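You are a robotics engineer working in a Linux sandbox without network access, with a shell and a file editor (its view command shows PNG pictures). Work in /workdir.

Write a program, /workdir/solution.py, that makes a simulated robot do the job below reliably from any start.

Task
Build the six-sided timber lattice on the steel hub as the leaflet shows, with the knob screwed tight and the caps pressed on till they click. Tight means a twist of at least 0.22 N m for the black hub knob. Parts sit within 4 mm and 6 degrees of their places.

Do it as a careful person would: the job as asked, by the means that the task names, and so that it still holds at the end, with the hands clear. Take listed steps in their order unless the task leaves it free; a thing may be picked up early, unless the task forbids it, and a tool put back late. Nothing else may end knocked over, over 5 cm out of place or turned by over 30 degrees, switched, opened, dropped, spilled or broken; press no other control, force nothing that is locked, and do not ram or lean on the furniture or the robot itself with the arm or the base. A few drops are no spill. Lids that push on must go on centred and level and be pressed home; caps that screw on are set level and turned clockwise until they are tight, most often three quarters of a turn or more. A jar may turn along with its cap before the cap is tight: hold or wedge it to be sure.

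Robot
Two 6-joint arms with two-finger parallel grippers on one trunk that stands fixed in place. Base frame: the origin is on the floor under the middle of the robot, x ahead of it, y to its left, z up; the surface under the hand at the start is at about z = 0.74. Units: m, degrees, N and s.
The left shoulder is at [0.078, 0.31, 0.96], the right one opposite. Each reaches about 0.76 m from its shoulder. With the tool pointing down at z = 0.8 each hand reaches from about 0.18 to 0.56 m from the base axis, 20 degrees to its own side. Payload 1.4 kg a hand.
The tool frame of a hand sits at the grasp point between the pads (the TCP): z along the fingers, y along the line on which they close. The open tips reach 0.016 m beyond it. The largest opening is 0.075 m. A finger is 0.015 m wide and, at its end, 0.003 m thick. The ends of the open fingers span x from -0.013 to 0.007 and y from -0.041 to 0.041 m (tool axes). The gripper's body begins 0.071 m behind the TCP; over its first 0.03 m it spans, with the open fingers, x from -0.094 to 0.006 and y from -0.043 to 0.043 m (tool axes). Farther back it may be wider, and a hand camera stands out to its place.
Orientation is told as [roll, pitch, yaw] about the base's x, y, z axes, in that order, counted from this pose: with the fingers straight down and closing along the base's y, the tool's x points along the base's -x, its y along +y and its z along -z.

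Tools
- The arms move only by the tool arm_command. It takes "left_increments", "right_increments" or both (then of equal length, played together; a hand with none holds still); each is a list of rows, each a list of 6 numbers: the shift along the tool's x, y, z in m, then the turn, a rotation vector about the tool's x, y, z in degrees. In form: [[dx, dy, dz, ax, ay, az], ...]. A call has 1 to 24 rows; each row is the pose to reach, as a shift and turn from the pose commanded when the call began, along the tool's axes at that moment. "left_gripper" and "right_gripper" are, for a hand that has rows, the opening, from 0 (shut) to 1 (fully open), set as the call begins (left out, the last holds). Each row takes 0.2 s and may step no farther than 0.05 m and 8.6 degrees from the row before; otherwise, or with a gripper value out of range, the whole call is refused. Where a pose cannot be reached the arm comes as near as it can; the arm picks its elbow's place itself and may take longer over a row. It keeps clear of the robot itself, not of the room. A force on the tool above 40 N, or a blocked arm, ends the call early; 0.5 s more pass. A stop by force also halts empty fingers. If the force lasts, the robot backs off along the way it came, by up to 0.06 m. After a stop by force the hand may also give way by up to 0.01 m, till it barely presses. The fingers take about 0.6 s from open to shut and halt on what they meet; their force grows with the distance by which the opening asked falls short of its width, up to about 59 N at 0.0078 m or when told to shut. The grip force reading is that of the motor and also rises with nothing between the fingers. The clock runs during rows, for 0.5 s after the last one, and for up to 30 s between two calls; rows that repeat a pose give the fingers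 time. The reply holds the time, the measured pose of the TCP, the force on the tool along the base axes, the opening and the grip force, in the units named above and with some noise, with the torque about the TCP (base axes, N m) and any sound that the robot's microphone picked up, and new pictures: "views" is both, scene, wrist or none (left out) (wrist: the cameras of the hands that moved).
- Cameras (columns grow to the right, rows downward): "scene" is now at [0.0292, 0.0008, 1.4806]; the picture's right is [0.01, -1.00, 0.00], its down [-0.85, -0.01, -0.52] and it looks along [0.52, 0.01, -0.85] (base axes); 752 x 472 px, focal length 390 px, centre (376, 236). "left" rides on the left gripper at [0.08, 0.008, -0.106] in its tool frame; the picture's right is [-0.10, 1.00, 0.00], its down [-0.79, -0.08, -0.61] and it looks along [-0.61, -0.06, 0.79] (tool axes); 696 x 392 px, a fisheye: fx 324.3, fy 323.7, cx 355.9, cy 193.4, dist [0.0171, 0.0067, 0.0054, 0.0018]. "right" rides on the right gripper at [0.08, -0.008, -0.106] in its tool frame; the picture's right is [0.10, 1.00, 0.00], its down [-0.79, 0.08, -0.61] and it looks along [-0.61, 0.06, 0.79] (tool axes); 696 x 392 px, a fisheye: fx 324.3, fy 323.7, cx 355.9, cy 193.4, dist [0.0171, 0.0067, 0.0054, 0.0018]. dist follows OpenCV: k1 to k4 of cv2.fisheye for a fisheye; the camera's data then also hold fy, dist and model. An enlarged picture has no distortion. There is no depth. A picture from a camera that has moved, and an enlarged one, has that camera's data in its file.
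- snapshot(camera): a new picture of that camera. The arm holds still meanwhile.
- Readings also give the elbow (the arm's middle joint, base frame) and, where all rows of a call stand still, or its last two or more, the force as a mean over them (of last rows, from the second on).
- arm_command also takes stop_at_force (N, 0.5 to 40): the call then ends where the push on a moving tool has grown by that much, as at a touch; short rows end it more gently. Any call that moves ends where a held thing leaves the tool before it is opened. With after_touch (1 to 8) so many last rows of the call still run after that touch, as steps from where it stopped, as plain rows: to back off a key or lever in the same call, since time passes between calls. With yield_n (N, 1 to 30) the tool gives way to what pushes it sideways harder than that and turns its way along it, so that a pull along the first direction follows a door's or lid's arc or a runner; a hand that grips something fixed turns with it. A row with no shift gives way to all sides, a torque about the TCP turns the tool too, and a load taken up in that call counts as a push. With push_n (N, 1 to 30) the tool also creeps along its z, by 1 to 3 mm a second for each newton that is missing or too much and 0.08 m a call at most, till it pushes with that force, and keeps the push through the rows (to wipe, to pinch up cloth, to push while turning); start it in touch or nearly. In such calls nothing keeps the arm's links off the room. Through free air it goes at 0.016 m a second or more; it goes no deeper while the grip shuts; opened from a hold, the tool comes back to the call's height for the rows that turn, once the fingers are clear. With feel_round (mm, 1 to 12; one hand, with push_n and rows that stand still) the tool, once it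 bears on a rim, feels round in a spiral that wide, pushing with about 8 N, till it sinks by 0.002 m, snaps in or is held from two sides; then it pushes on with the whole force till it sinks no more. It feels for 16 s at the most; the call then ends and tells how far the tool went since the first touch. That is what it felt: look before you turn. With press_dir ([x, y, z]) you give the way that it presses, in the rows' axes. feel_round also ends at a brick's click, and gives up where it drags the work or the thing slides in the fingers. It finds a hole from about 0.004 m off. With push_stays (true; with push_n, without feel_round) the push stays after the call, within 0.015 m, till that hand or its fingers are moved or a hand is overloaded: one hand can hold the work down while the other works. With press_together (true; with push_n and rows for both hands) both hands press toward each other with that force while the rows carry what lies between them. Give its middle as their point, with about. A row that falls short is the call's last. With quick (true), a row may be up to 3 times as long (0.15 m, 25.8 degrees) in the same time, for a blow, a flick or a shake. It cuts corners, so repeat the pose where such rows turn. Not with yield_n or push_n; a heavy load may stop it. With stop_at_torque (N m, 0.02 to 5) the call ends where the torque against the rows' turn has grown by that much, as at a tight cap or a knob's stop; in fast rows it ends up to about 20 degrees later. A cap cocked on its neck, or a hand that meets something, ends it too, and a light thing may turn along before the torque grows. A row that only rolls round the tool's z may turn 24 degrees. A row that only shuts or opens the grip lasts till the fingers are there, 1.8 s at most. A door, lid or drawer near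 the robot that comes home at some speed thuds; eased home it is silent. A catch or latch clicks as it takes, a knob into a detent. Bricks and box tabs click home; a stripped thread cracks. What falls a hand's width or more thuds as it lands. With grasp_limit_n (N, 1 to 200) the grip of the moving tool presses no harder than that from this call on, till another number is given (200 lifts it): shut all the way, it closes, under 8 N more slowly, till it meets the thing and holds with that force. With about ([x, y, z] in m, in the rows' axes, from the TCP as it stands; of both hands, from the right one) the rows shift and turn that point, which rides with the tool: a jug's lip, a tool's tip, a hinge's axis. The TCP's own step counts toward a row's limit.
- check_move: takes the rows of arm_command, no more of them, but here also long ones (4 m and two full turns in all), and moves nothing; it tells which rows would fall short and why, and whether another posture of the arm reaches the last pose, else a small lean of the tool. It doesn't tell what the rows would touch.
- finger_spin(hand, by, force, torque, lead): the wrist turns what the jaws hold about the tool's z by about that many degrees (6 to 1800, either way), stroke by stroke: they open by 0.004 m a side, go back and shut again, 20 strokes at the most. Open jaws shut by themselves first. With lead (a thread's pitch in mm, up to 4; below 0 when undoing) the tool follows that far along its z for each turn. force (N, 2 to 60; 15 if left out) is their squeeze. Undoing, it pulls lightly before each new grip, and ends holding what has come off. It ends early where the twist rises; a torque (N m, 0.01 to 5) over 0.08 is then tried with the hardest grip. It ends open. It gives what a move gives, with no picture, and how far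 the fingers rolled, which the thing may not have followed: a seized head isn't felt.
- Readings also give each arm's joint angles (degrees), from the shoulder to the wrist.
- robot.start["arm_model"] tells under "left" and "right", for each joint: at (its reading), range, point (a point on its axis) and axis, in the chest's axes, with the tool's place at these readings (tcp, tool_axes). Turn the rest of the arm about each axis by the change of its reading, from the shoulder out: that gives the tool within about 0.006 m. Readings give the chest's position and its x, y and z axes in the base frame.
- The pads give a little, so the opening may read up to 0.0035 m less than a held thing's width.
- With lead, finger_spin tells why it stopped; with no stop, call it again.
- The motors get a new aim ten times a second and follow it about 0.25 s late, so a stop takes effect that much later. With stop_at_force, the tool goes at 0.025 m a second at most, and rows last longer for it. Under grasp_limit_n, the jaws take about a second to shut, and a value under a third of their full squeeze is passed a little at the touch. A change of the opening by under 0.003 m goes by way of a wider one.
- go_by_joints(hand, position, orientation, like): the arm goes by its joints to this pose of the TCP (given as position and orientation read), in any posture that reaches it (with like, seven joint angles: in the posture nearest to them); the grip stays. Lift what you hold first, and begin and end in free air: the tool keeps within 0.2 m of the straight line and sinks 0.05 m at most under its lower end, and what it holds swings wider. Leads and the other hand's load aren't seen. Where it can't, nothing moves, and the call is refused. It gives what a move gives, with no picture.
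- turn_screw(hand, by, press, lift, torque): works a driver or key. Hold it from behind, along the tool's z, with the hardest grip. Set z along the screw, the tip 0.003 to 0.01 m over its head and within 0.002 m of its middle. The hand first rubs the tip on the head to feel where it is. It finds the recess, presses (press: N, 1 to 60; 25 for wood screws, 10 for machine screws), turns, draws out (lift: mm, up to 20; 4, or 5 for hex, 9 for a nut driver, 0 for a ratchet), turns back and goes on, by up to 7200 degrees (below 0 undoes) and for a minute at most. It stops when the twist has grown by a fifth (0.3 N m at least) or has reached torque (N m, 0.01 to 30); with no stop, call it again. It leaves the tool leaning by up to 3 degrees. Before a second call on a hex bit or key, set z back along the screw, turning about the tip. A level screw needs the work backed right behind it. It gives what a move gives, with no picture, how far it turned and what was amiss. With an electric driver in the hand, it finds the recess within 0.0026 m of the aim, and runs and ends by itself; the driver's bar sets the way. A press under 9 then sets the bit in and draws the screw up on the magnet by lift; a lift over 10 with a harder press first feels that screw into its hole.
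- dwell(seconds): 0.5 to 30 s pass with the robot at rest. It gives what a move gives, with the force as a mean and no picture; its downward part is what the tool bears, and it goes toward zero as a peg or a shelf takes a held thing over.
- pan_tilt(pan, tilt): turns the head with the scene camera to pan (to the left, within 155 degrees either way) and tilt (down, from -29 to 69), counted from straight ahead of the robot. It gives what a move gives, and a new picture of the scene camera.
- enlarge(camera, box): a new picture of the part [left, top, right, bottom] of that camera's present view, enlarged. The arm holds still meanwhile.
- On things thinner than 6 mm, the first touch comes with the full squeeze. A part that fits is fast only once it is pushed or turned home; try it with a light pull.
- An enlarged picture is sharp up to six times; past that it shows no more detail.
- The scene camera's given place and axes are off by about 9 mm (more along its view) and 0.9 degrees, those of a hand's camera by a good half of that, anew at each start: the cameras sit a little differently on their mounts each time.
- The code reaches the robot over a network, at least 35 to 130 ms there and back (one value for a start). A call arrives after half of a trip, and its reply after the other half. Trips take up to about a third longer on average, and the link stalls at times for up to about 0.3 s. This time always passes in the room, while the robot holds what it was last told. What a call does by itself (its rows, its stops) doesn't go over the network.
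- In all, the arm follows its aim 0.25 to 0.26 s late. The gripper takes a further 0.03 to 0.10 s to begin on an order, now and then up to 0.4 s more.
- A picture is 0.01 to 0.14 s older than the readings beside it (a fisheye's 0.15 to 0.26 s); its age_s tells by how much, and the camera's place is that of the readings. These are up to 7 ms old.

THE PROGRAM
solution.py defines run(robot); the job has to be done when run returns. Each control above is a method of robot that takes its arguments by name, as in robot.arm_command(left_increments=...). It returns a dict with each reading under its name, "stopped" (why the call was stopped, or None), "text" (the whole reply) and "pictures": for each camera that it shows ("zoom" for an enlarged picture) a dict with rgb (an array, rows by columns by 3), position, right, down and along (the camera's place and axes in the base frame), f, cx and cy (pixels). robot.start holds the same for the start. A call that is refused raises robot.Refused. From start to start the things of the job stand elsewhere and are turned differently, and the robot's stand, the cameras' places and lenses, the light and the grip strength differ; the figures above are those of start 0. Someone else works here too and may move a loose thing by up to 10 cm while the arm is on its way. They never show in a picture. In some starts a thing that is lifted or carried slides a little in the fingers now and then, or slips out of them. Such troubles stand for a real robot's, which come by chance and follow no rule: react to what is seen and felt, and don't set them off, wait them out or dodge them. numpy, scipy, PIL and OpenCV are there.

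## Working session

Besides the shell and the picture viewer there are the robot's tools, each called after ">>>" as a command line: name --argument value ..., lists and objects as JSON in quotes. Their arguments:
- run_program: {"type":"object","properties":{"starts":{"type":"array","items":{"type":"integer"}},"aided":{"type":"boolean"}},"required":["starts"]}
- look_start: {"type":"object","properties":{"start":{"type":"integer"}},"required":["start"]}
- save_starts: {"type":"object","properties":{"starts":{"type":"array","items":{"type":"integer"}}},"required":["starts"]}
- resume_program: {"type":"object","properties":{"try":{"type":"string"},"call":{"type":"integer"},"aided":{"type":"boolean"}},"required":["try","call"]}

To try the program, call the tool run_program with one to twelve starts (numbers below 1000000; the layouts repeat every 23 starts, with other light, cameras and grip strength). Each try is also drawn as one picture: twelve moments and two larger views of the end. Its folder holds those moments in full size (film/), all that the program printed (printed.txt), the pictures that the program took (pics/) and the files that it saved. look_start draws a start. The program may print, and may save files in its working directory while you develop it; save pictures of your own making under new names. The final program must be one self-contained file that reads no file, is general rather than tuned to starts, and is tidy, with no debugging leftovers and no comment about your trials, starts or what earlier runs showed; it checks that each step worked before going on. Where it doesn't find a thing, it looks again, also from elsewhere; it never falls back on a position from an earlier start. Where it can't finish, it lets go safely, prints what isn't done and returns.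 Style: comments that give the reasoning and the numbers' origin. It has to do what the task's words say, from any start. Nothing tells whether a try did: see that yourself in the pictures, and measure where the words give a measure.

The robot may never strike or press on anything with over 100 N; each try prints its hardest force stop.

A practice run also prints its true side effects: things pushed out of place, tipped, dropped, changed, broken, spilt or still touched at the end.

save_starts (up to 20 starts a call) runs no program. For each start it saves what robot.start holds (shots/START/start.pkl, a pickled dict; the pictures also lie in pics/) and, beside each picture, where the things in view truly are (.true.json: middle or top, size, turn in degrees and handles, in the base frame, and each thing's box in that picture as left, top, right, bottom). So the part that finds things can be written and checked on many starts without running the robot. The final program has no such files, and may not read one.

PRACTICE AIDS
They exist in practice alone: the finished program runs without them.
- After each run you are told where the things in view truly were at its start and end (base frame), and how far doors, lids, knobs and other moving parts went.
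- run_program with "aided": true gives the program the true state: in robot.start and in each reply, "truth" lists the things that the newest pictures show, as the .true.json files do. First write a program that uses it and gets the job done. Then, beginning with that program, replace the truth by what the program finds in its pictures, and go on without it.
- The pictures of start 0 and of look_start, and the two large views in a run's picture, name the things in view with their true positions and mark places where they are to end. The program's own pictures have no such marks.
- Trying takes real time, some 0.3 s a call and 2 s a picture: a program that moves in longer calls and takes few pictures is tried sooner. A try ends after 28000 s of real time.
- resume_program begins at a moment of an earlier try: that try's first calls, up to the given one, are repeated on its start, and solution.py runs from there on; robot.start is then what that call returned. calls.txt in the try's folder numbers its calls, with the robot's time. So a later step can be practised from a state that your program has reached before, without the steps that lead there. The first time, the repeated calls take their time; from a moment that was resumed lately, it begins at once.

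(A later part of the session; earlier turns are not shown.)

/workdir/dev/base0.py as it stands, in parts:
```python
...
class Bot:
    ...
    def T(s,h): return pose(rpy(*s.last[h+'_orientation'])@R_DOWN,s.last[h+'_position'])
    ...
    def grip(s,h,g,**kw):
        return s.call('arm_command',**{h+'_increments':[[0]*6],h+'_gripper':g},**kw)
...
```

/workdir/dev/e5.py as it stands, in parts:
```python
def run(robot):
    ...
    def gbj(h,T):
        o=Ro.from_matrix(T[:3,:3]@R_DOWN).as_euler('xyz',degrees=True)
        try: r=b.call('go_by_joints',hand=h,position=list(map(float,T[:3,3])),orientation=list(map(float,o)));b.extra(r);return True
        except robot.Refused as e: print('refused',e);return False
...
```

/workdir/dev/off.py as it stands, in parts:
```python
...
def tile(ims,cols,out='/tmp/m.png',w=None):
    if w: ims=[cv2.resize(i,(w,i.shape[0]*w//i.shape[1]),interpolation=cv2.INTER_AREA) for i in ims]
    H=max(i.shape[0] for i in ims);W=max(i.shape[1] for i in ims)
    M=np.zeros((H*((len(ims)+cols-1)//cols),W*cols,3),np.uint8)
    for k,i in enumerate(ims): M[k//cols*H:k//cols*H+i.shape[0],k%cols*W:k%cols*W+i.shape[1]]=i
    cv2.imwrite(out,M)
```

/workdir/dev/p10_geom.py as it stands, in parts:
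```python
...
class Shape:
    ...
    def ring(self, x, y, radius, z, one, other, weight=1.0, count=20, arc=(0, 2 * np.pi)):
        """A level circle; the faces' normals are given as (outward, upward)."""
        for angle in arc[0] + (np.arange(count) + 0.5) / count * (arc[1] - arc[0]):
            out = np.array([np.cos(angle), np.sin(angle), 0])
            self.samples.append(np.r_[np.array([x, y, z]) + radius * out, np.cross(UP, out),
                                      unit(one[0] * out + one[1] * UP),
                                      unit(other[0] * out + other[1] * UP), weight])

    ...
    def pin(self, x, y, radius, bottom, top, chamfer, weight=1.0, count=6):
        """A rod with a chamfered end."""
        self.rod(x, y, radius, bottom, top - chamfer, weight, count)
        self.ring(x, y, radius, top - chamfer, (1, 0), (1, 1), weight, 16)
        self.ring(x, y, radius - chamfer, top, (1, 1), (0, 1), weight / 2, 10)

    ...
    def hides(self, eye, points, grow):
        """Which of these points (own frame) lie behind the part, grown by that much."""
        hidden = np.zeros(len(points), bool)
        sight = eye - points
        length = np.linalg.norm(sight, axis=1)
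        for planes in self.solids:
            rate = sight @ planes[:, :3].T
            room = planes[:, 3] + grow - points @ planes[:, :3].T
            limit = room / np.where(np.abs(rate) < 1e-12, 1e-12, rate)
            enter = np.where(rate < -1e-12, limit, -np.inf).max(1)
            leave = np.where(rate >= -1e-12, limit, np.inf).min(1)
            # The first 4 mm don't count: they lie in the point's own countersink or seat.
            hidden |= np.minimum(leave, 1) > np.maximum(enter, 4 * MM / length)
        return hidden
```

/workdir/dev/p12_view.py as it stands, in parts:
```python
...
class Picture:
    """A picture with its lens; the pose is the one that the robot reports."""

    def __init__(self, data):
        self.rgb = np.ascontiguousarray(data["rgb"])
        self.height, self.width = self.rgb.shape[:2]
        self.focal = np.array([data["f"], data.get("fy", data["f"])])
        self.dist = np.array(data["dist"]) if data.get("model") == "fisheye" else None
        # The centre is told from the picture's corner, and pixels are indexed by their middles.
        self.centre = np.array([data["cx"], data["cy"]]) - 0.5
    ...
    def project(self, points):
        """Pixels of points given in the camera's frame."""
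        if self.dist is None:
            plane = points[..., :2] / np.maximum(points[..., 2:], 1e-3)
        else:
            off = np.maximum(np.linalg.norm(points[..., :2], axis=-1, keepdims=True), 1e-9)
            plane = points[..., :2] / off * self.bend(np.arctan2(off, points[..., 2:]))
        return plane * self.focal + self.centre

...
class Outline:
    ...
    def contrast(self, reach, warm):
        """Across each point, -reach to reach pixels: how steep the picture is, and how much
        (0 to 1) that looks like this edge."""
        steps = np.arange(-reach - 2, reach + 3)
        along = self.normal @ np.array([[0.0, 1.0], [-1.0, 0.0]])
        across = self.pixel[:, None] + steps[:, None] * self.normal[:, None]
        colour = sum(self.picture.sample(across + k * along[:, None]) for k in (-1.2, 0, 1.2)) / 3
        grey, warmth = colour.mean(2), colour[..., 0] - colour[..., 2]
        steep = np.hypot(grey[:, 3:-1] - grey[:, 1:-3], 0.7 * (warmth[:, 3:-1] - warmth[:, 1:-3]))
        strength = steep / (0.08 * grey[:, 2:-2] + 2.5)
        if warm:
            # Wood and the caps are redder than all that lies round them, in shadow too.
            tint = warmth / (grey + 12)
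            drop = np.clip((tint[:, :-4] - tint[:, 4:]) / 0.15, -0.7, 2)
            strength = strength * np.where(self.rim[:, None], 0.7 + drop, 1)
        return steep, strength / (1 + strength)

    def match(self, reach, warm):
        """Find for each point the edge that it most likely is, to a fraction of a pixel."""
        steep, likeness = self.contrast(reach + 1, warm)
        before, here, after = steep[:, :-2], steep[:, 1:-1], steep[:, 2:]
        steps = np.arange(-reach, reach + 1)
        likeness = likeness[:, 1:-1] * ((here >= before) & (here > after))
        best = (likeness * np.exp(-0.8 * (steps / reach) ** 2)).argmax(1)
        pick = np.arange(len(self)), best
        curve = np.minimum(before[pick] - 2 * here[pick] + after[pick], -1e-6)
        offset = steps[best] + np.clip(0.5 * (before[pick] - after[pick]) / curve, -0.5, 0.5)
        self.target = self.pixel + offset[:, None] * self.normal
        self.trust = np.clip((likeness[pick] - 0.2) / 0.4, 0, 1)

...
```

```bash
mkdir -p /workdir/src && cd /workdir/src && cat > a00_head.py <<'E'
import itertools

import cv2
import numpy as np
from scipy import ndimage
from scipy.spatial import ConvexHull
from scipy.spatial.transform import Rotation

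E
cat > a10_poses.py <<'E'

# ----------------------------------------------------------------------------
# Poses (4 x 4 matrices)
# ----------------------------------------------------------------------------

X, Y, UP = np.eye(3)
FINGERS_DOWN = np.diag([-1.0, 1.0, -1.0])   # the tool's axes at roll = pitch = yaw = 0
MM, DEG = 1e-3, np.pi / 180


def pose(rotation=None, position=(0, 0, 0)):
    result = np.eye(4)
    if rotation is not None:
        result[:3, :3] = rotation
    result[:3, 3] = position
    return result


def inverse(T):
    return pose(T[:3, :3].T, -T[:3, :3].T @ T[:3, 3])


def apply(T, points):
    """Points moved by one pose, or by each of a stack of poses."""
    points = np.asarray(points, float)
    origin = T[..., :3, 3] if T.ndim == 2 else T[:, None, :3, 3]
    return points @ np.swapaxes(T[..., :3, :3], -1, -2) + origin


def turn(vector):
    return cv2.Rodrigues(np.asarray(vector, float))[0]


def turn_vector(rotation):
    return Rotation.from_matrix(rotation).as_rotvec()


def flat(x, y, yaw=0.0, z=0.0):
    """A level pose, or a stack of them."""
    x, y, yaw, z = np.broadcast_arrays(x, y, yaw, z)
    result = np.tile(np.eye(4), x.shape + (1, 1))
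    result[..., 0, 0] = result[..., 1, 1] = np.cos(yaw)
    result[..., 1, 0], result[..., 0, 1] = np.sin(yaw), -np.sin(yaw)
    result[..., :3, 3] = np.stack([x, y, z], -1)
    return result


def shift(x=0.0, y=0.0, z=0.0):
    return flat(x, y, 0.0, z)


def spin(angle):
    return flat(0.0, 0.0, angle)


def heading(T):
    return np.arctan2(T[..., 1, 0], T[..., 0, 0])


def lean_of(T):
    return np.arccos(np.clip(T[2, 2], -1, 1))


def wrap(angle, period=2 * np.pi):
    return (angle + period / 2) % period - period / 2


def unit(v):
    v = np.asarray(v, float)
    return v / np.maximum(np.linalg.norm(v, axis=-1, keepdims=True), 1e-12)


def norm(v):
    return np.linalg.norm(v, axis=-1)


def ramp(value, low, high):
    return np.clip((value - low) / (high - low), 0, 1)


def grid(*axes):
    """All combinations of these values, as one array for each axis."""
    return [values.ravel() for values in np.meshgrid(*axes, indexing="ij")]


def stepped(step):
    """The pose of a shift step[:3] and a turn step[3:]."""
    return pose(turn(step[3:]), step[:3])


def step_of(T):
    return np.r_[T[:3, 3], turn_vector(T[:3, :3])]


def between(a, b, part):
    """The pose that far on the straight way from a to b."""
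    return a @ stepped(part * step_of(inverse(a) @ b))


def twist(T):
    """Turns a small step along T's own axes into one along and about the base's axes."""
    result = np.zeros((6, 6))
    result[:3, :3] = result[3:, 3:] = T[:3, :3]
    result[:3, 3:] = np.cross(T[:3, 3], T[:3, :3].T).T
    return result


def spread(shifts, turns):
    """Six standard deviations, given in mm and degrees."""
    return np.r_[np.ones(3) * shifts * MM, np.ones(3) * turns * DEG]

E
cat > a20_shapes.py <<'E'

# ----------------------------------------------------------------------------
# Shapes: the edges that a camera can see, and the solids that hide them
# ----------------------------------------------------------------------------

class Shape:
    """Sample points along a thing's edges, each with its tangent and its two faces."""

    SPACING = 2 * MM

    def __init__(self):
        self.samples = []    # rows: point, tangent, normal, normal, weight, toned
        self.rods = []       # upright cylinders, whose outline depends on the view
        self.solids = []     # convex bodies, as planes
        self.corners = []    # the same, as corners
        self.toned = True    # whether what is added now has the thing's main colour

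    def line(self, a, b, one, other, weight=1.0, count=None):
        a, b = np.array(a, float), np.array(b, float)
        count = count or max(1, round(norm(b - a) / self.SPACING))
        for part in (np.arange(count) + 0.75) / (count + 0.5):
            self.samples.append(np.r_[a + part * (b - a), unit(b - a), one, other, weight, self.toned])

    def ring(self, x, y, radius, z, one, other, weight=1.0, count=20, arc=(0, 2 * np.pi)):
        """A level circle; the faces' normals are given as (outward, upward)."""
        for angle in arc[0] + (np.arange(count) + 0.5) / count * (arc[1] - arc[0]):
            out = np.array([np.cos(angle), np.sin(angle), 0])
            self.samples.append(np.r_[np.array([x, y, z]) + radius * out, np.cross(UP, out),
                                      unit(one[0] * out + one[1] * UP),
                                      unit(other[0] * out + other[1] * UP), weight, self.toned])

    def hull(self, corners):
        self.corners.append(np.array(corners, float))
        self.solids.append(np.unique(ConvexHull(corners).equations.round(7), axis=0) * [1, 1, 1, -1])

    def prism(self, outline, bottom, top):
        self.hull([(x, y, z) for x, y in outline for z in (bottom, top)])

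    def block(self, x0, x1, half, bottom, top):
        self.prism(itertools.product((x0, x1), (-half, half)), bottom, top)

    def rod(self, x, y, radius, bottom, top, weight=1.0, count=6):
        angles = np.arange(12) * np.pi / 6
        self.prism(np.c_[x + radius * np.cos(angles), y + radius * np.sin(angles)], bottom, top)
        for part in (np.arange(count) + 0.75) / (count + 0.5):
            self.rods.append([x, y, bottom + part * (top - bottom), radius, weight, self.toned])

    def pin(self, x, y, bottom, top, chamfer, weight=1.0, count=6):
        """A rod with a chamfered end."""
        self.rod(x, y, PIN_RADIUS, bottom, top - chamfer, weight, count)
        self.ring(x, y, PIN_RADIUS, top - chamfer, (1, 0), (1, 1), weight, 16)
        self.ring(x, y, PIN_RADIUS - chamfer, top, (1, 1), (0, 1), weight / 2, 10)

    def done(self):
        self.samples = np.array(self.samples).reshape(-1, 14)
        self.rods = np.array(self.rods).reshape(-1, 6)
        corners = np.vstack(self.corners)
        self.middle = (corners.min(0) + corners.max(0)) / 2
        self.radius = norm(corners - self.middle).max()
        return self

    def edges(self, eye):
        """Points, tangents, outward directions (zero unless the point is on the rim of the
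        main colour), weights and whether they face the eye, all in the thing's own frame."""
        point, tangent, one, other, weight, toned = np.split(self.samples, [3, 6, 9, 12, 13], axis=1)
        sight = unit(eye - point)
        a, b = (one * sight).sum(1), (other * sight).sum(1)
        # Beside a face that is seen edge-on there are two edges in one place.
        facing = np.maximum(a, b) > 0.12
        outward = (one + other) * toned * (np.minimum(a, b) < 0)[:, None]
        toward = eye[:2] - self.rods[:, :2]
        distance = np.maximum(norm(toward), 1e-6)
        half = np.arccos(np.clip(self.rods[:, 3] / distance, 0, 1))
        angle = np.tile(np.arctan2(toward[:, 1], toward[:, 0]), 2) + np.r_[half, -half]
        side = np.c_[np.cos(angle), np.sin(angle), 0 * angle]
        rods = np.tile(self.rods, (2, 1))
        return (np.vstack([point, rods[:, :3] + side * rods[:, 3:4]]),
                np.vstack([tangent, 0 * side + UP]), np.vstack([outward, side * rods[:, 5:]]),
                np.r_[weight[:, 0], rods[:, 4]], np.r_[facing, np.tile(distance > 0.02, 2)])

    def hides(self, eye, points, grow):
        """Which of these points (own frame) lie behind the thing, grown by that much."""
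        hidden = np.zeros(len(points), bool)
        near = np.flatnonzero(norm(np.cross(unit(points - eye), self.middle - eye)) < self.radius + grow)
        sight = eye - points[near]
        # The first 4 mm don't count: they lie in the point's own countersink or seat.
        first = 4 * MM / norm(sight)
        for planes in self.solids if len(near) else ():
            rate = sight @ planes[:, :3].T
            room = planes[:, 3] + grow - points[near] @ planes[:, :3].T
            limit = room / np.where(np.abs(rate) < 1e-12, 1e-12, rate)
            enter = np.where(rate <= -1e-12, limit, -np.inf).max(1)
            leave = np.where(rate > -1e-12, limit, np.inf).min(1)
            hidden[near] |= np.minimum(leave, 1) > np.maximum(enter, first)
        return hidden


# ----------------------------------------------------------------------------
# The parts. Sizes are measured from enlarged pictures of them; a part's frame
# lies in the middle of its underside, with x along it.
# ----------------------------------------------------------------------------

TABLE = 0.74
PIN_RADIUS = 4 * MM                                   # pegs, stud and pins alike
HUB_RADIUS, PEG_CIRCLE, PEG_TOP, STUD_TOP = 50 * MM, 37 * MM, 23.4 * MM, 40.3 * MM
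SPOKE_HEIGHT, SPOKE_HOLE, SPOKE_PIN, PIN_TOP = 27.5 * MM, -56 * MM, 52 * MM, 59.2 * MM
LATH_HEIGHT, LATH_HOLE = 10.6 * MM, 72.5 * MM
CAP_HEIGHT = 14.8 * MM
KNOB_HEIGHT = 24 * MM
SPOKE_CIRCLE = PEG_CIRCLE - SPOKE_HOLE                # the mounted spokes' middles
PIN_CIRCLE = SPOKE_CIRCLE + SPOKE_PIN
LATTICE_RADIUS = 165 * MM


def hub_shape():
    shape, disc, wedge = Shape(), 7.3 * MM, 16.2 * MM
    shape.rod(0, 0, HUB_RADIUS, 0, disc, count=2)
    shape.ring(0, 0, 49.8 * MM, disc, (1, 0), (0, 1), 1, 120)
    shape.toned = False
    shape.rod(0, 0, 9 * MM, disc, PEG_TOP, 0.7)
    shape.ring(0, 0, 9 * MM, PEG_TOP, (1, 0), (0, 1), 1, 28)
    shape.pin(0, 0, PEG_TOP, STUD_TOP, 1 * MM)
    outline = MM * np.array([(26.7, -1.9, 0), (47.05, -13.65, 0), (47.05, 13.65, 0), (26.7, 1.9, 0)])
    for angle in np.arange(6) * 60 * DEG:
        shape.pin(*apply(spin(angle), PEG_CIRCLE * X)[:2], 12 * MM, PEG_TOP, 1.25 * MM, 0.7, 4)
        corners = apply(spin(angle + 30 * DEG), outline)
        shape.prism(corners[:, :2], disc, wedge)
        for a, b in zip(corners, np.roll(corners, -1, 0)):
            shape.line(a + wedge * UP, b + wedge * UP, UP, unit(np.cross(b - a, UP)))
    return shape.done()


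def spoke_shape():
    """A bar, stepped at the hole's end to lie on the hub's disc, with a pin at the other."""
    shape, end, side, top = Shape(), 71 * MM, 11 * MM, SPOKE_HEIGHT
    step, under = -41 * MM, 8.1 * MM
    shape.block(-end, end, side, under, top)
    shape.block(step, end, side, 0, under)
    for way, bottom in ((-1, under), (1, 0)):
        y = way * side
        shape.line((-end, y, top), (end, y, top), UP, way * Y, 1, 50)
        shape.line((step, y, 0), (end, y, 0), -UP, way * Y, 0.5, 35)
        shape.line((-end, y, under), (step, y, under), -UP, way * Y, 0.5, 10)
        shape.line((step, y, 0), (step, y, under), -X, way * Y, 0.5, 3)
        x = way * end
        shape.line((x, -side, top), (x, side, top), UP, way * X)
        shape.line((x, -side, bottom), (x, side, bottom), -UP, way * X, 0.5)
        for across in (-1, 1):
            shape.line((x, across * side, bottom), (x, across * side, top), way * X, across * Y)
    shape.toned = False
    shape.ring(SPOKE_HOLE, 0, 4.45 * MM, top - 0.5 * MM, (-1, 0.9), (0, 1), 1.2, 24)
    shape.pin(SPOKE_PIN, 0, top, PIN_TOP, 1.6 * MM, 1, 12)
    return shape.done()


def lath_shape():
    """A slat with round corners and a countersunk hole at each end."""
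    shape, end, side, corner = Shape(), 86.4 * MM, 12 * MM, 5 * MM
    shape.block(corner / 3 - end, end - corner / 3, side, 0, LATH_HEIGHT)
    for z, up, weight in ((LATH_HEIGHT, 1, 1), (0, -1, 0.5)):
        for way in (-1, 1):
            shape.line((corner - end, way * side, z), (end - corner, way * side, z), up * UP, way * Y, weight, 55)
            shape.line((way * end, corner - side, z), (way * end, side - corner, z), up * UP, way * X, weight)
        for quarter, (x, y) in enumerate(((1, 1), (-1, 1), (-1, -1), (1, -1))):
            shape.ring(x * (end - corner), y * (side - corner), corner, z, (1, 0), (0, up), weight, 4,
                       (quarter * np.pi / 2, (quarter + 1) * np.pi / 2))
    shape.toned = False
    for x in (-LATH_HOLE, LATH_HOLE):
        shape.ring(x, 0, 5.8 * MM, LATH_HEIGHT, (0, 1), (0, 1), 0.6, 24)
        shape.ring(x, 0, 4.5 * MM, LATH_HEIGHT - 1.4 * MM, (-1, 0.9), (-1, 0.9), 1, 24)
    return shape.done()


def cap_shape():
    shape, radius, shoulder = Shape(), 9.5 * MM, 11.4 * MM
    shape.rod(0, 0, radius, 0, shoulder)
    shape.rod(0, 0, 8 * MM, shoulder, CAP_HEIGHT, count=0)
    shape.ring(0, 0, radius, 0, (1, 0), (0, -1), 0.8, 36)
    shape.ring(0, 0, radius, shoulder, (1, 0), (1, 0.45), 0.5, 36)
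    shape.ring(0, 0, 8 * MM, CAP_HEIGHT, (1, 0.45), (0, 1), 1, 36)
    return shape.done()


def knob_shape():
    """A flange under a six-lobed grip."""
    shape, radius, flange = Shape(), 29 * MM, 5 * MM
    shape.rod(0, 0, radius, 0, flange, count=1)
    shape.ring(0, 0, radius, 0, (1, 0), (0, -1), 0.7, 80)
    shape.ring(0, 0, radius, flange, (1, 0), (0, 1), 1, 80)
    shape.rod(0, 0, 23 * MM, flange, KNOB_HEIGHT, count=0)
    return shape.done()


class Kind:
    """What all parts of one kind share."""

    def __init__(self, name, count, shape, period, core, hem):
        self.name, self.count, self.shape = name, count, shape
        self.period = period     # the turn after which it looks the same; 0 if it is round
        self.core = core * MM    # points well inside it
        self.hem = hem * MM      # points round it that it doesn't cover, seen from up to 45 degrees


def box_points(xs, ys, zs):
    return np.transpose(grid(xs, ys, zs)).astype(float)


def circle_points(radius, z, count=12):
    angles = np.arange(count) * 2 * np.pi / count
    return np.c_[radius * np.cos(angles), radius * np.sin(angles), np.full(count, z)]


HUB = Kind("hub", 1, hub_shape(), 60 * DEG,
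           np.vstack([circle_points(46, 6, 24), circle_points(25, 10)]), circle_points(60, 5, 24))
SPOKE = Kind("spoke", 6, spoke_shape(), 360 * DEG,
             box_points(np.linspace(-67, 67, 9), (-7, 7), (9, 23)),
             np.vstack([box_points((-60, -20, 20, 60), (-27, 27), (14,)), box_points((-87, 87), (-6, 0, 6), (14,))]))
KNOB = Kind("knob", 1, knob_shape(), 0,
            np.vstack([circle_points(25, 3, 18), circle_points(12, 12, 6)]), circle_points(40, 8, 18))
LATH = Kind("lath", 6, lath_shape(), 180 * DEG,
            box_points((-82, -58, -40, -20, 0, 20, 40, 58, 82), (-8, 0, 8), (7,)),
            np.vstack([box_points((-70, -25, 25, 70), (-21, 21), (5,)), box_points((-96, 96), (-6, 0, 6), (5,))]))
CAP = Kind("cap", 6, cap_shape(), 0,
           np.vstack([circle_points(5, 4, 6), circle_points(5, 11, 6)]), circle_points(18, 7))
KINDS = HUB, SPOKE, KNOB, LATH, CAP

E
cat > a25_hand.py <<'E'

# The hand, in its tool frame, from pictures of it and from the data sheet. A finger is a
# triangular plate: upright in front (x = 6 mm), slanting away behind.
FINGER_FRONT = np.array([(6.5, 2.2, 16), (6.5, 6.5, -15), (6.5, 20, -45)]) * MM   # its outer edge
FINGER_BACK = np.array([(-7, 0, 16), (-26, 0, 0), (-62, 0, -29)]) * MM            # its inner edge


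def finger_shape(side, front=FINGER_FRONT, back=FINGER_BACK):
    shape, mirror = Shape(), np.array([1, side, 1])
    front, back = front * mirror, back * mirror
    tip = front[0] * (1, 0, 1)
    for edge, outward in ((front, side * Y), (back, -side * Y)):
        for a, b in zip(edge, edge[1:]):
            shape.line(a, b, X, -X + outward if edge is front else -X - 2 * outward)
    shape.line(tip, front[0], X, UP, 3, 3)
    shape.line(tip, back[0], -side * Y, UP)
    root = MM * mirror * np.array([(6.5, 0, -70), (6.5, 23.5, -52), (6.5, 23.5, -70), (-94, 0, -48), (-94, 23.5, -70)])
    shape.hull(np.vstack([tip, front[:2], back[:2], front[1] * (1, 0, 1)]))
    shape.hull(np.vstack([front[1:], back[1:], front[1] * (1, 0, 1), root]))
    return shape.done()


def palm_shape():
    shape = Shape()
    shape.block(-94 * MM, 8 * MM, 60 * MM, -100 * MM, -58 * MM)
    return shape.done()


FINGERS = [Kind("finger", 2, finger_shape(side), 0, np.zeros(3), np.zeros(3)) for side in (-1, 1)]
PALM = palm_shape()

E
cat > a30_pictures.py <<'E'

# ----------------------------------------------------------------------------
# Pictures
# ----------------------------------------------------------------------------

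class Picture:
    """A picture with its lens; the pose is the one that the robot reports."""

    def __init__(self, data):
        self.height, self.width = data["rgb"].shape[:2]
        self.focal = np.array([data["f"], data.get("fy", data["f"])])
        self.dist = np.array(data["dist"]) if data.get("model") == "fisheye" else None
        # The centre is told from the picture's corner, and pixels are indexed by their middles.
        self.centre = np.array([data["cx"], data["cy"]]) - 0.5
        u, _, vt = np.linalg.svd(np.c_[data["right"], data["down"], data["along"]])
        self.pose = pose(u @ vt, data["position"])
        self.colour = cv2.GaussianBlur(data["rgb"].astype(np.float32), (0, 0), 0.8)
        # Ratios of the channels hardly change with shade, and a colour cast only shifts them.
        red, green, blue = cv2.split(np.log(self.colour + 6))
        self.hues = np.dstack([red - blue, green - (red + blue) / 2, (red + green + blue) / 3])
        self.tones = {}

    def bend(self, angle):
        return angle * (1 + sum(k * angle ** (2 * i + 2) for i, k in enumerate(self.dist)))

    def project(self, points):
        """Pixels of points given in the camera's frame."""
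        if self.dist is None:
            plane = points[..., :2] / np.maximum(points[..., 2:], 1e-3)
        else:
            off = np.maximum(norm(points[..., :2])[..., None], 1e-9)
            plane = points[..., :2] / off * self.bend(np.arctan2(off, points[..., 2:]))
        return plane * self.focal + self.centre

    def ground(self, camera, pixels, height=TABLE):
        """Where these pixels' rays meet a level plane (very far off, if they don't)."""
        plane = (np.asarray(pixels, float) - self.centre) / self.focal
        depth = np.ones_like(plane[..., :1])
        if self.dist is not None:
            bent = np.maximum(norm(plane)[..., None], 1e-9)
            angle = bent.copy()
            for _ in range(8):
                angle -= 0.9 * (self.bend(angle) - bent)
            plane, depth = plane / bent * np.sin(angle), np.cos(angle)
        rays = np.concatenate([plane, depth], -1) @ camera[:3, :3].T
        return camera[:3, 3] + rays * (height - camera[2, 3]) / np.minimum(rays[..., 2:], -1e-3)

    def inside(self, pixels, margin=3):
        good = ((pixels >= margin) & (pixels < np.array([self.width, self.height]) - margin)).all(-1)
        if self.dist is not None:   # the fisheye's corners may be black from 1.1 focal lengths
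            good &= norm((pixels - self.centre) / self.focal) < 1.06
        return good

    def sample(self, image, pixels):
        """The image at a 2-dimensional array of pixels."""
        pixels = np.asarray(pixels, np.float32)
        return np.concatenate([cv2.remap(image, rows, None, cv2.INTER_LINEAR, borderMode=cv2.BORDER_REPLICATE)
                               for rows in np.array_split(pixels, 1 + len(pixels) // 30000)])

    def bench_hues(self, camera, known):
        """The bench's colour: that of the bluest of what lies at its height in front of the robot."""
        hues = self.hues[2::5, 2::5].reshape(-1, 3)
        if known is None:
            rows, columns = grid(np.arange(2, self.height, 5), np.arange(2, self.width, 5))
            x, y, _ = self.ground(camera, np.c_[columns, rows]).T
            hues = hues[(x > 0.3) & (x < 0.8) & (abs(y) < 0.36)]
            return np.median(hues[hues[:, 0] < np.percentile(hues[:, 0], 10) + 0.1], axis=0)
        alike = (abs(hues[:, :2] - known[:2]) < (0.08, 0.05)).all(1)
        return np.r_[known[:2], np.median(hues[alike, 2])] if alike.mean() > 0.03 else known

    def classify(self, bench):
        """Maps, 0 to 1, of where each kind's colour is. Against the blue bench, the first hue
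        is 0.2 for all that is grey or black, 0.7 to 0.8 for wood and 1.4 for the caps; the
        second is 0.07 for the laths, -0.05 for the spokes and 0.15 for the green bench next door."""
        warm, green, light = cv2.split((self.hues - bench).astype(np.float32))
        orange = ramp(warm, 0.92, 1.2)
        wood = ramp(warm, 0.3, 0.55) * (1 - orange)
        pale = wood * ramp(green, -0.02, 0.04)
        grey = ramp(warm, 0.06, 0.15) * ramp(warm, 0.42, 0.28)
        black = grey * ramp(light, -0.1, -0.45)
        self.tones = {"bench": ramp(warm, 0.12, 0.07) * ramp(green, 0.09, 0.05), "hub": grey, "knob": black,
                      "finger": grey * ramp(light, 0.1, -0.2), "spoke": wood - pale, "lath": pale, "cap": orange}

    def tone(self, kind, blur):
        key = kind.name, round(blur * 2)
        if key not in self.tones:
            self.tones[key] = cv2.GaussianBlur(self.tones[kind.name], (0, 0), max(key[1] / 2, 0.5))
        return self.tones[key]


class Outline:
    """The visible edge points of one thing in one picture."""

    def __init__(self, picture, camera, kind, place, others=(), limit=300):
        self.picture, self.kind = picture, kind
        to_camera = inverse(camera) @ place
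        eye = inverse(to_camera)[:3, 3]
        point, tangent, outward, weight, good = kind.shape.edges(eye)
        index = np.flatnonzero(good)
        index = index[~kind.shape.hides(eye, point[index], -0.3 * MM)]
        whole = len(index)
        seen = apply(to_camera, point)
        index = index[(seen[index, 2] > 0.02) & picture.inside(picture.project(seen[index]))]
        for other, where in others if len(index) else ():
            to_other = inverse(where) @ place
            index = index[~other.hides(apply(to_other, eye), apply(to_other, point[index]), 0.7 * MM)]
        self.share = len(index) / max(whole, 1)
        pixel = picture.project(seen[index])
        along = picture.project(apply(to_camera, point[index] + MM * tangent[index])) - pixel
        scale = picture.focal[0] * MM / norm(seen[index])
        # An edge that points at the camera has no direction in the picture, and samples
        # that lie within 2.5 pixels of each other tell the same.
        keep = np.flatnonzero(norm(along) > 0.25 * scale)
        keep = keep[np.sort(np.unique(np.round(pixel[keep] / 2.5) @ (1, 4096), return_index=True)[1])]
        if len(keep) > limit:
            keep = keep[np.linspace(0, len(keep) - 1, limit).astype(int)]
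        self.point, self.weight, self.pixel = point[index[keep]], weight[index[keep]], pixel[keep]
        self.scale = picture.focal[0] * MM / norm(apply(to_camera, kind.shape.middle))   # pixels a mm
        normal = unit(along[keep]) @ np.array([[0.0, 1.0], [-1.0, 0.0]])
        out = picture.project(apply(to_camera, self.point + MM * outward[index[keep]])) - self.pixel
        out = (out * normal).sum(1)
        self.normal = normal * np.where(out < 0, -1, 1)[:, None]
        self.rim = np.abs(out) > 1e-6
        self.follow(camera, place)

    def __len__(self):
        return len(self.point)

    def follow(self, camera, place):
        """Project the points anew, with their pixels' change for a twist of the thing."""
        points = apply(place, self.point)
        seen = apply(inverse(camera), points)
        self.pixel = self.picture.project(seen)
        moved = self.picture.project(seen[:, None] + 1e-5 * camera[:3, :3])
        rate = np.swapaxes(moved - self.pixel[:, None], 1, 2) / 1e-5
        self.flow = np.concatenate([rate, np.cross(points[:, None], rate)], 2)
        self.across = (self.flow * self.normal[..., None]).sum(1)

    def contrast(self, reach):
        """Across each point, -reach to reach pixels: how steep the picture is, and how much
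        (0 to 1) that looks like this edge."""
        steps = np.arange(-reach - 2, reach + 3)
        along = self.normal @ np.array([[0.0, 1.0], [-1.0, 0.0]])
        line = self.pixel[:, None] + steps[:, None] * self.normal[:, None]
        colour = sum(self.picture.sample(self.picture.colour, line + k * along[:, None]) for k in (-1.2, 0, 1.2)) / 3
        grey, warmth = colour.mean(2), colour[..., 0] - colour[..., 2]
        steep = np.hypot(grey[:, 3:-1] - grey[:, 1:-3], 0.7 * (warmth[:, 3:-1] - warmth[:, 1:-3]))
        # At the rim the thing's colour ends; a shadow's edge or a neighbour's doesn't do that.
        tone = self.picture.sample(self.picture.tone(self.kind, 0.5), line)
        ends = np.where(self.rim[:, None], np.clip(0.7 + 2 * (tone[:, :-4] - tone[:, 4:]), 0.1, 2.5), 1)
        strength = ends * steep / (0.08 * grey[:, 2:-2] + 2.5)
        return steep, strength / (1 + strength)

    def match(self, reach):
        """Find for each point the edge that it most likely is, to a fraction of a pixel."""
        steep, likeness = self.contrast(reach + 1)
        before, here, after = steep[:, :-2], steep[:, 1:-1], steep[:, 2:]
        steps = np.arange(-reach, reach + 1)
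        likeness = likeness[:, 1:-1] * ((here >= before) & (here > after))
        best = (likeness * np.exp(-0.8 * (steps / reach) ** 2)).argmax(1)
        pick = np.arange(len(self)), best
        curve = np.minimum(before[pick] - 2 * here[pick] + after[pick], -1e-6)
        offset = steps[best] + np.clip(0.5 * (before[pick] - after[pick]) / curve, -0.5, 0.5)
        self.target = self.pixel + offset[:, None] * self.normal
        self.trust = ramp(likeness[pick], 0.2, 0.6)

    def misfit(self):
        return ((self.pixel - self.target) * self.normal).sum(1)

    def evidence(self, tolerance):
        """Normal equations for a twist of the thing; far-off points are taken for strays."""
        misfit = self.misfit()
        weight = self.weight * self.trust / (1 + (misfit / tolerance) ** 2) ** 2
        # A point is good to half a pixel, but more than some 100 only repeat each other's errors.
        weight *= 4 / (1 + weight.sum() / 100)
        # Blur and shade shift the whole rim in or out, by some 0.4 pixels: solve for that, too.
        rates = np.c_[self.across, self.rim]
        H, g = rates.T @ (rates * weight[:, None]), rates.T @ (weight * misfit)
        H[6, 6] += 1 / 0.4 ** 2
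        return H[:6, :6] - np.outer(H[:6, 6], H[6, :6]) / H[6, 6], g[:6] - H[:6, 6] * g[6] / H[6, 6]

    def support(self, place):
        """The share of the points that lie on edges. Those that tell the place along the thing
        and those that tell it across count apart: a bar's long sides alone prove little."""
        hit = ramp(self.trust, 0, 0.5) * ramp(np.abs(self.misfit()) / max(1, 0.35 * self.scale), 1.6, 0.8)
        tells = self.weight[:, None] * (self.across[:, :3] @ place[:3, :2]) ** 2
        # Where one way is hardly seen, it is judged by all of the points.
        tells += 0.02 * tells.sum(1, keepdims=True)
        return (hit @ tells / tells.sum(0)).min()

E
```

```text
(no output)
```

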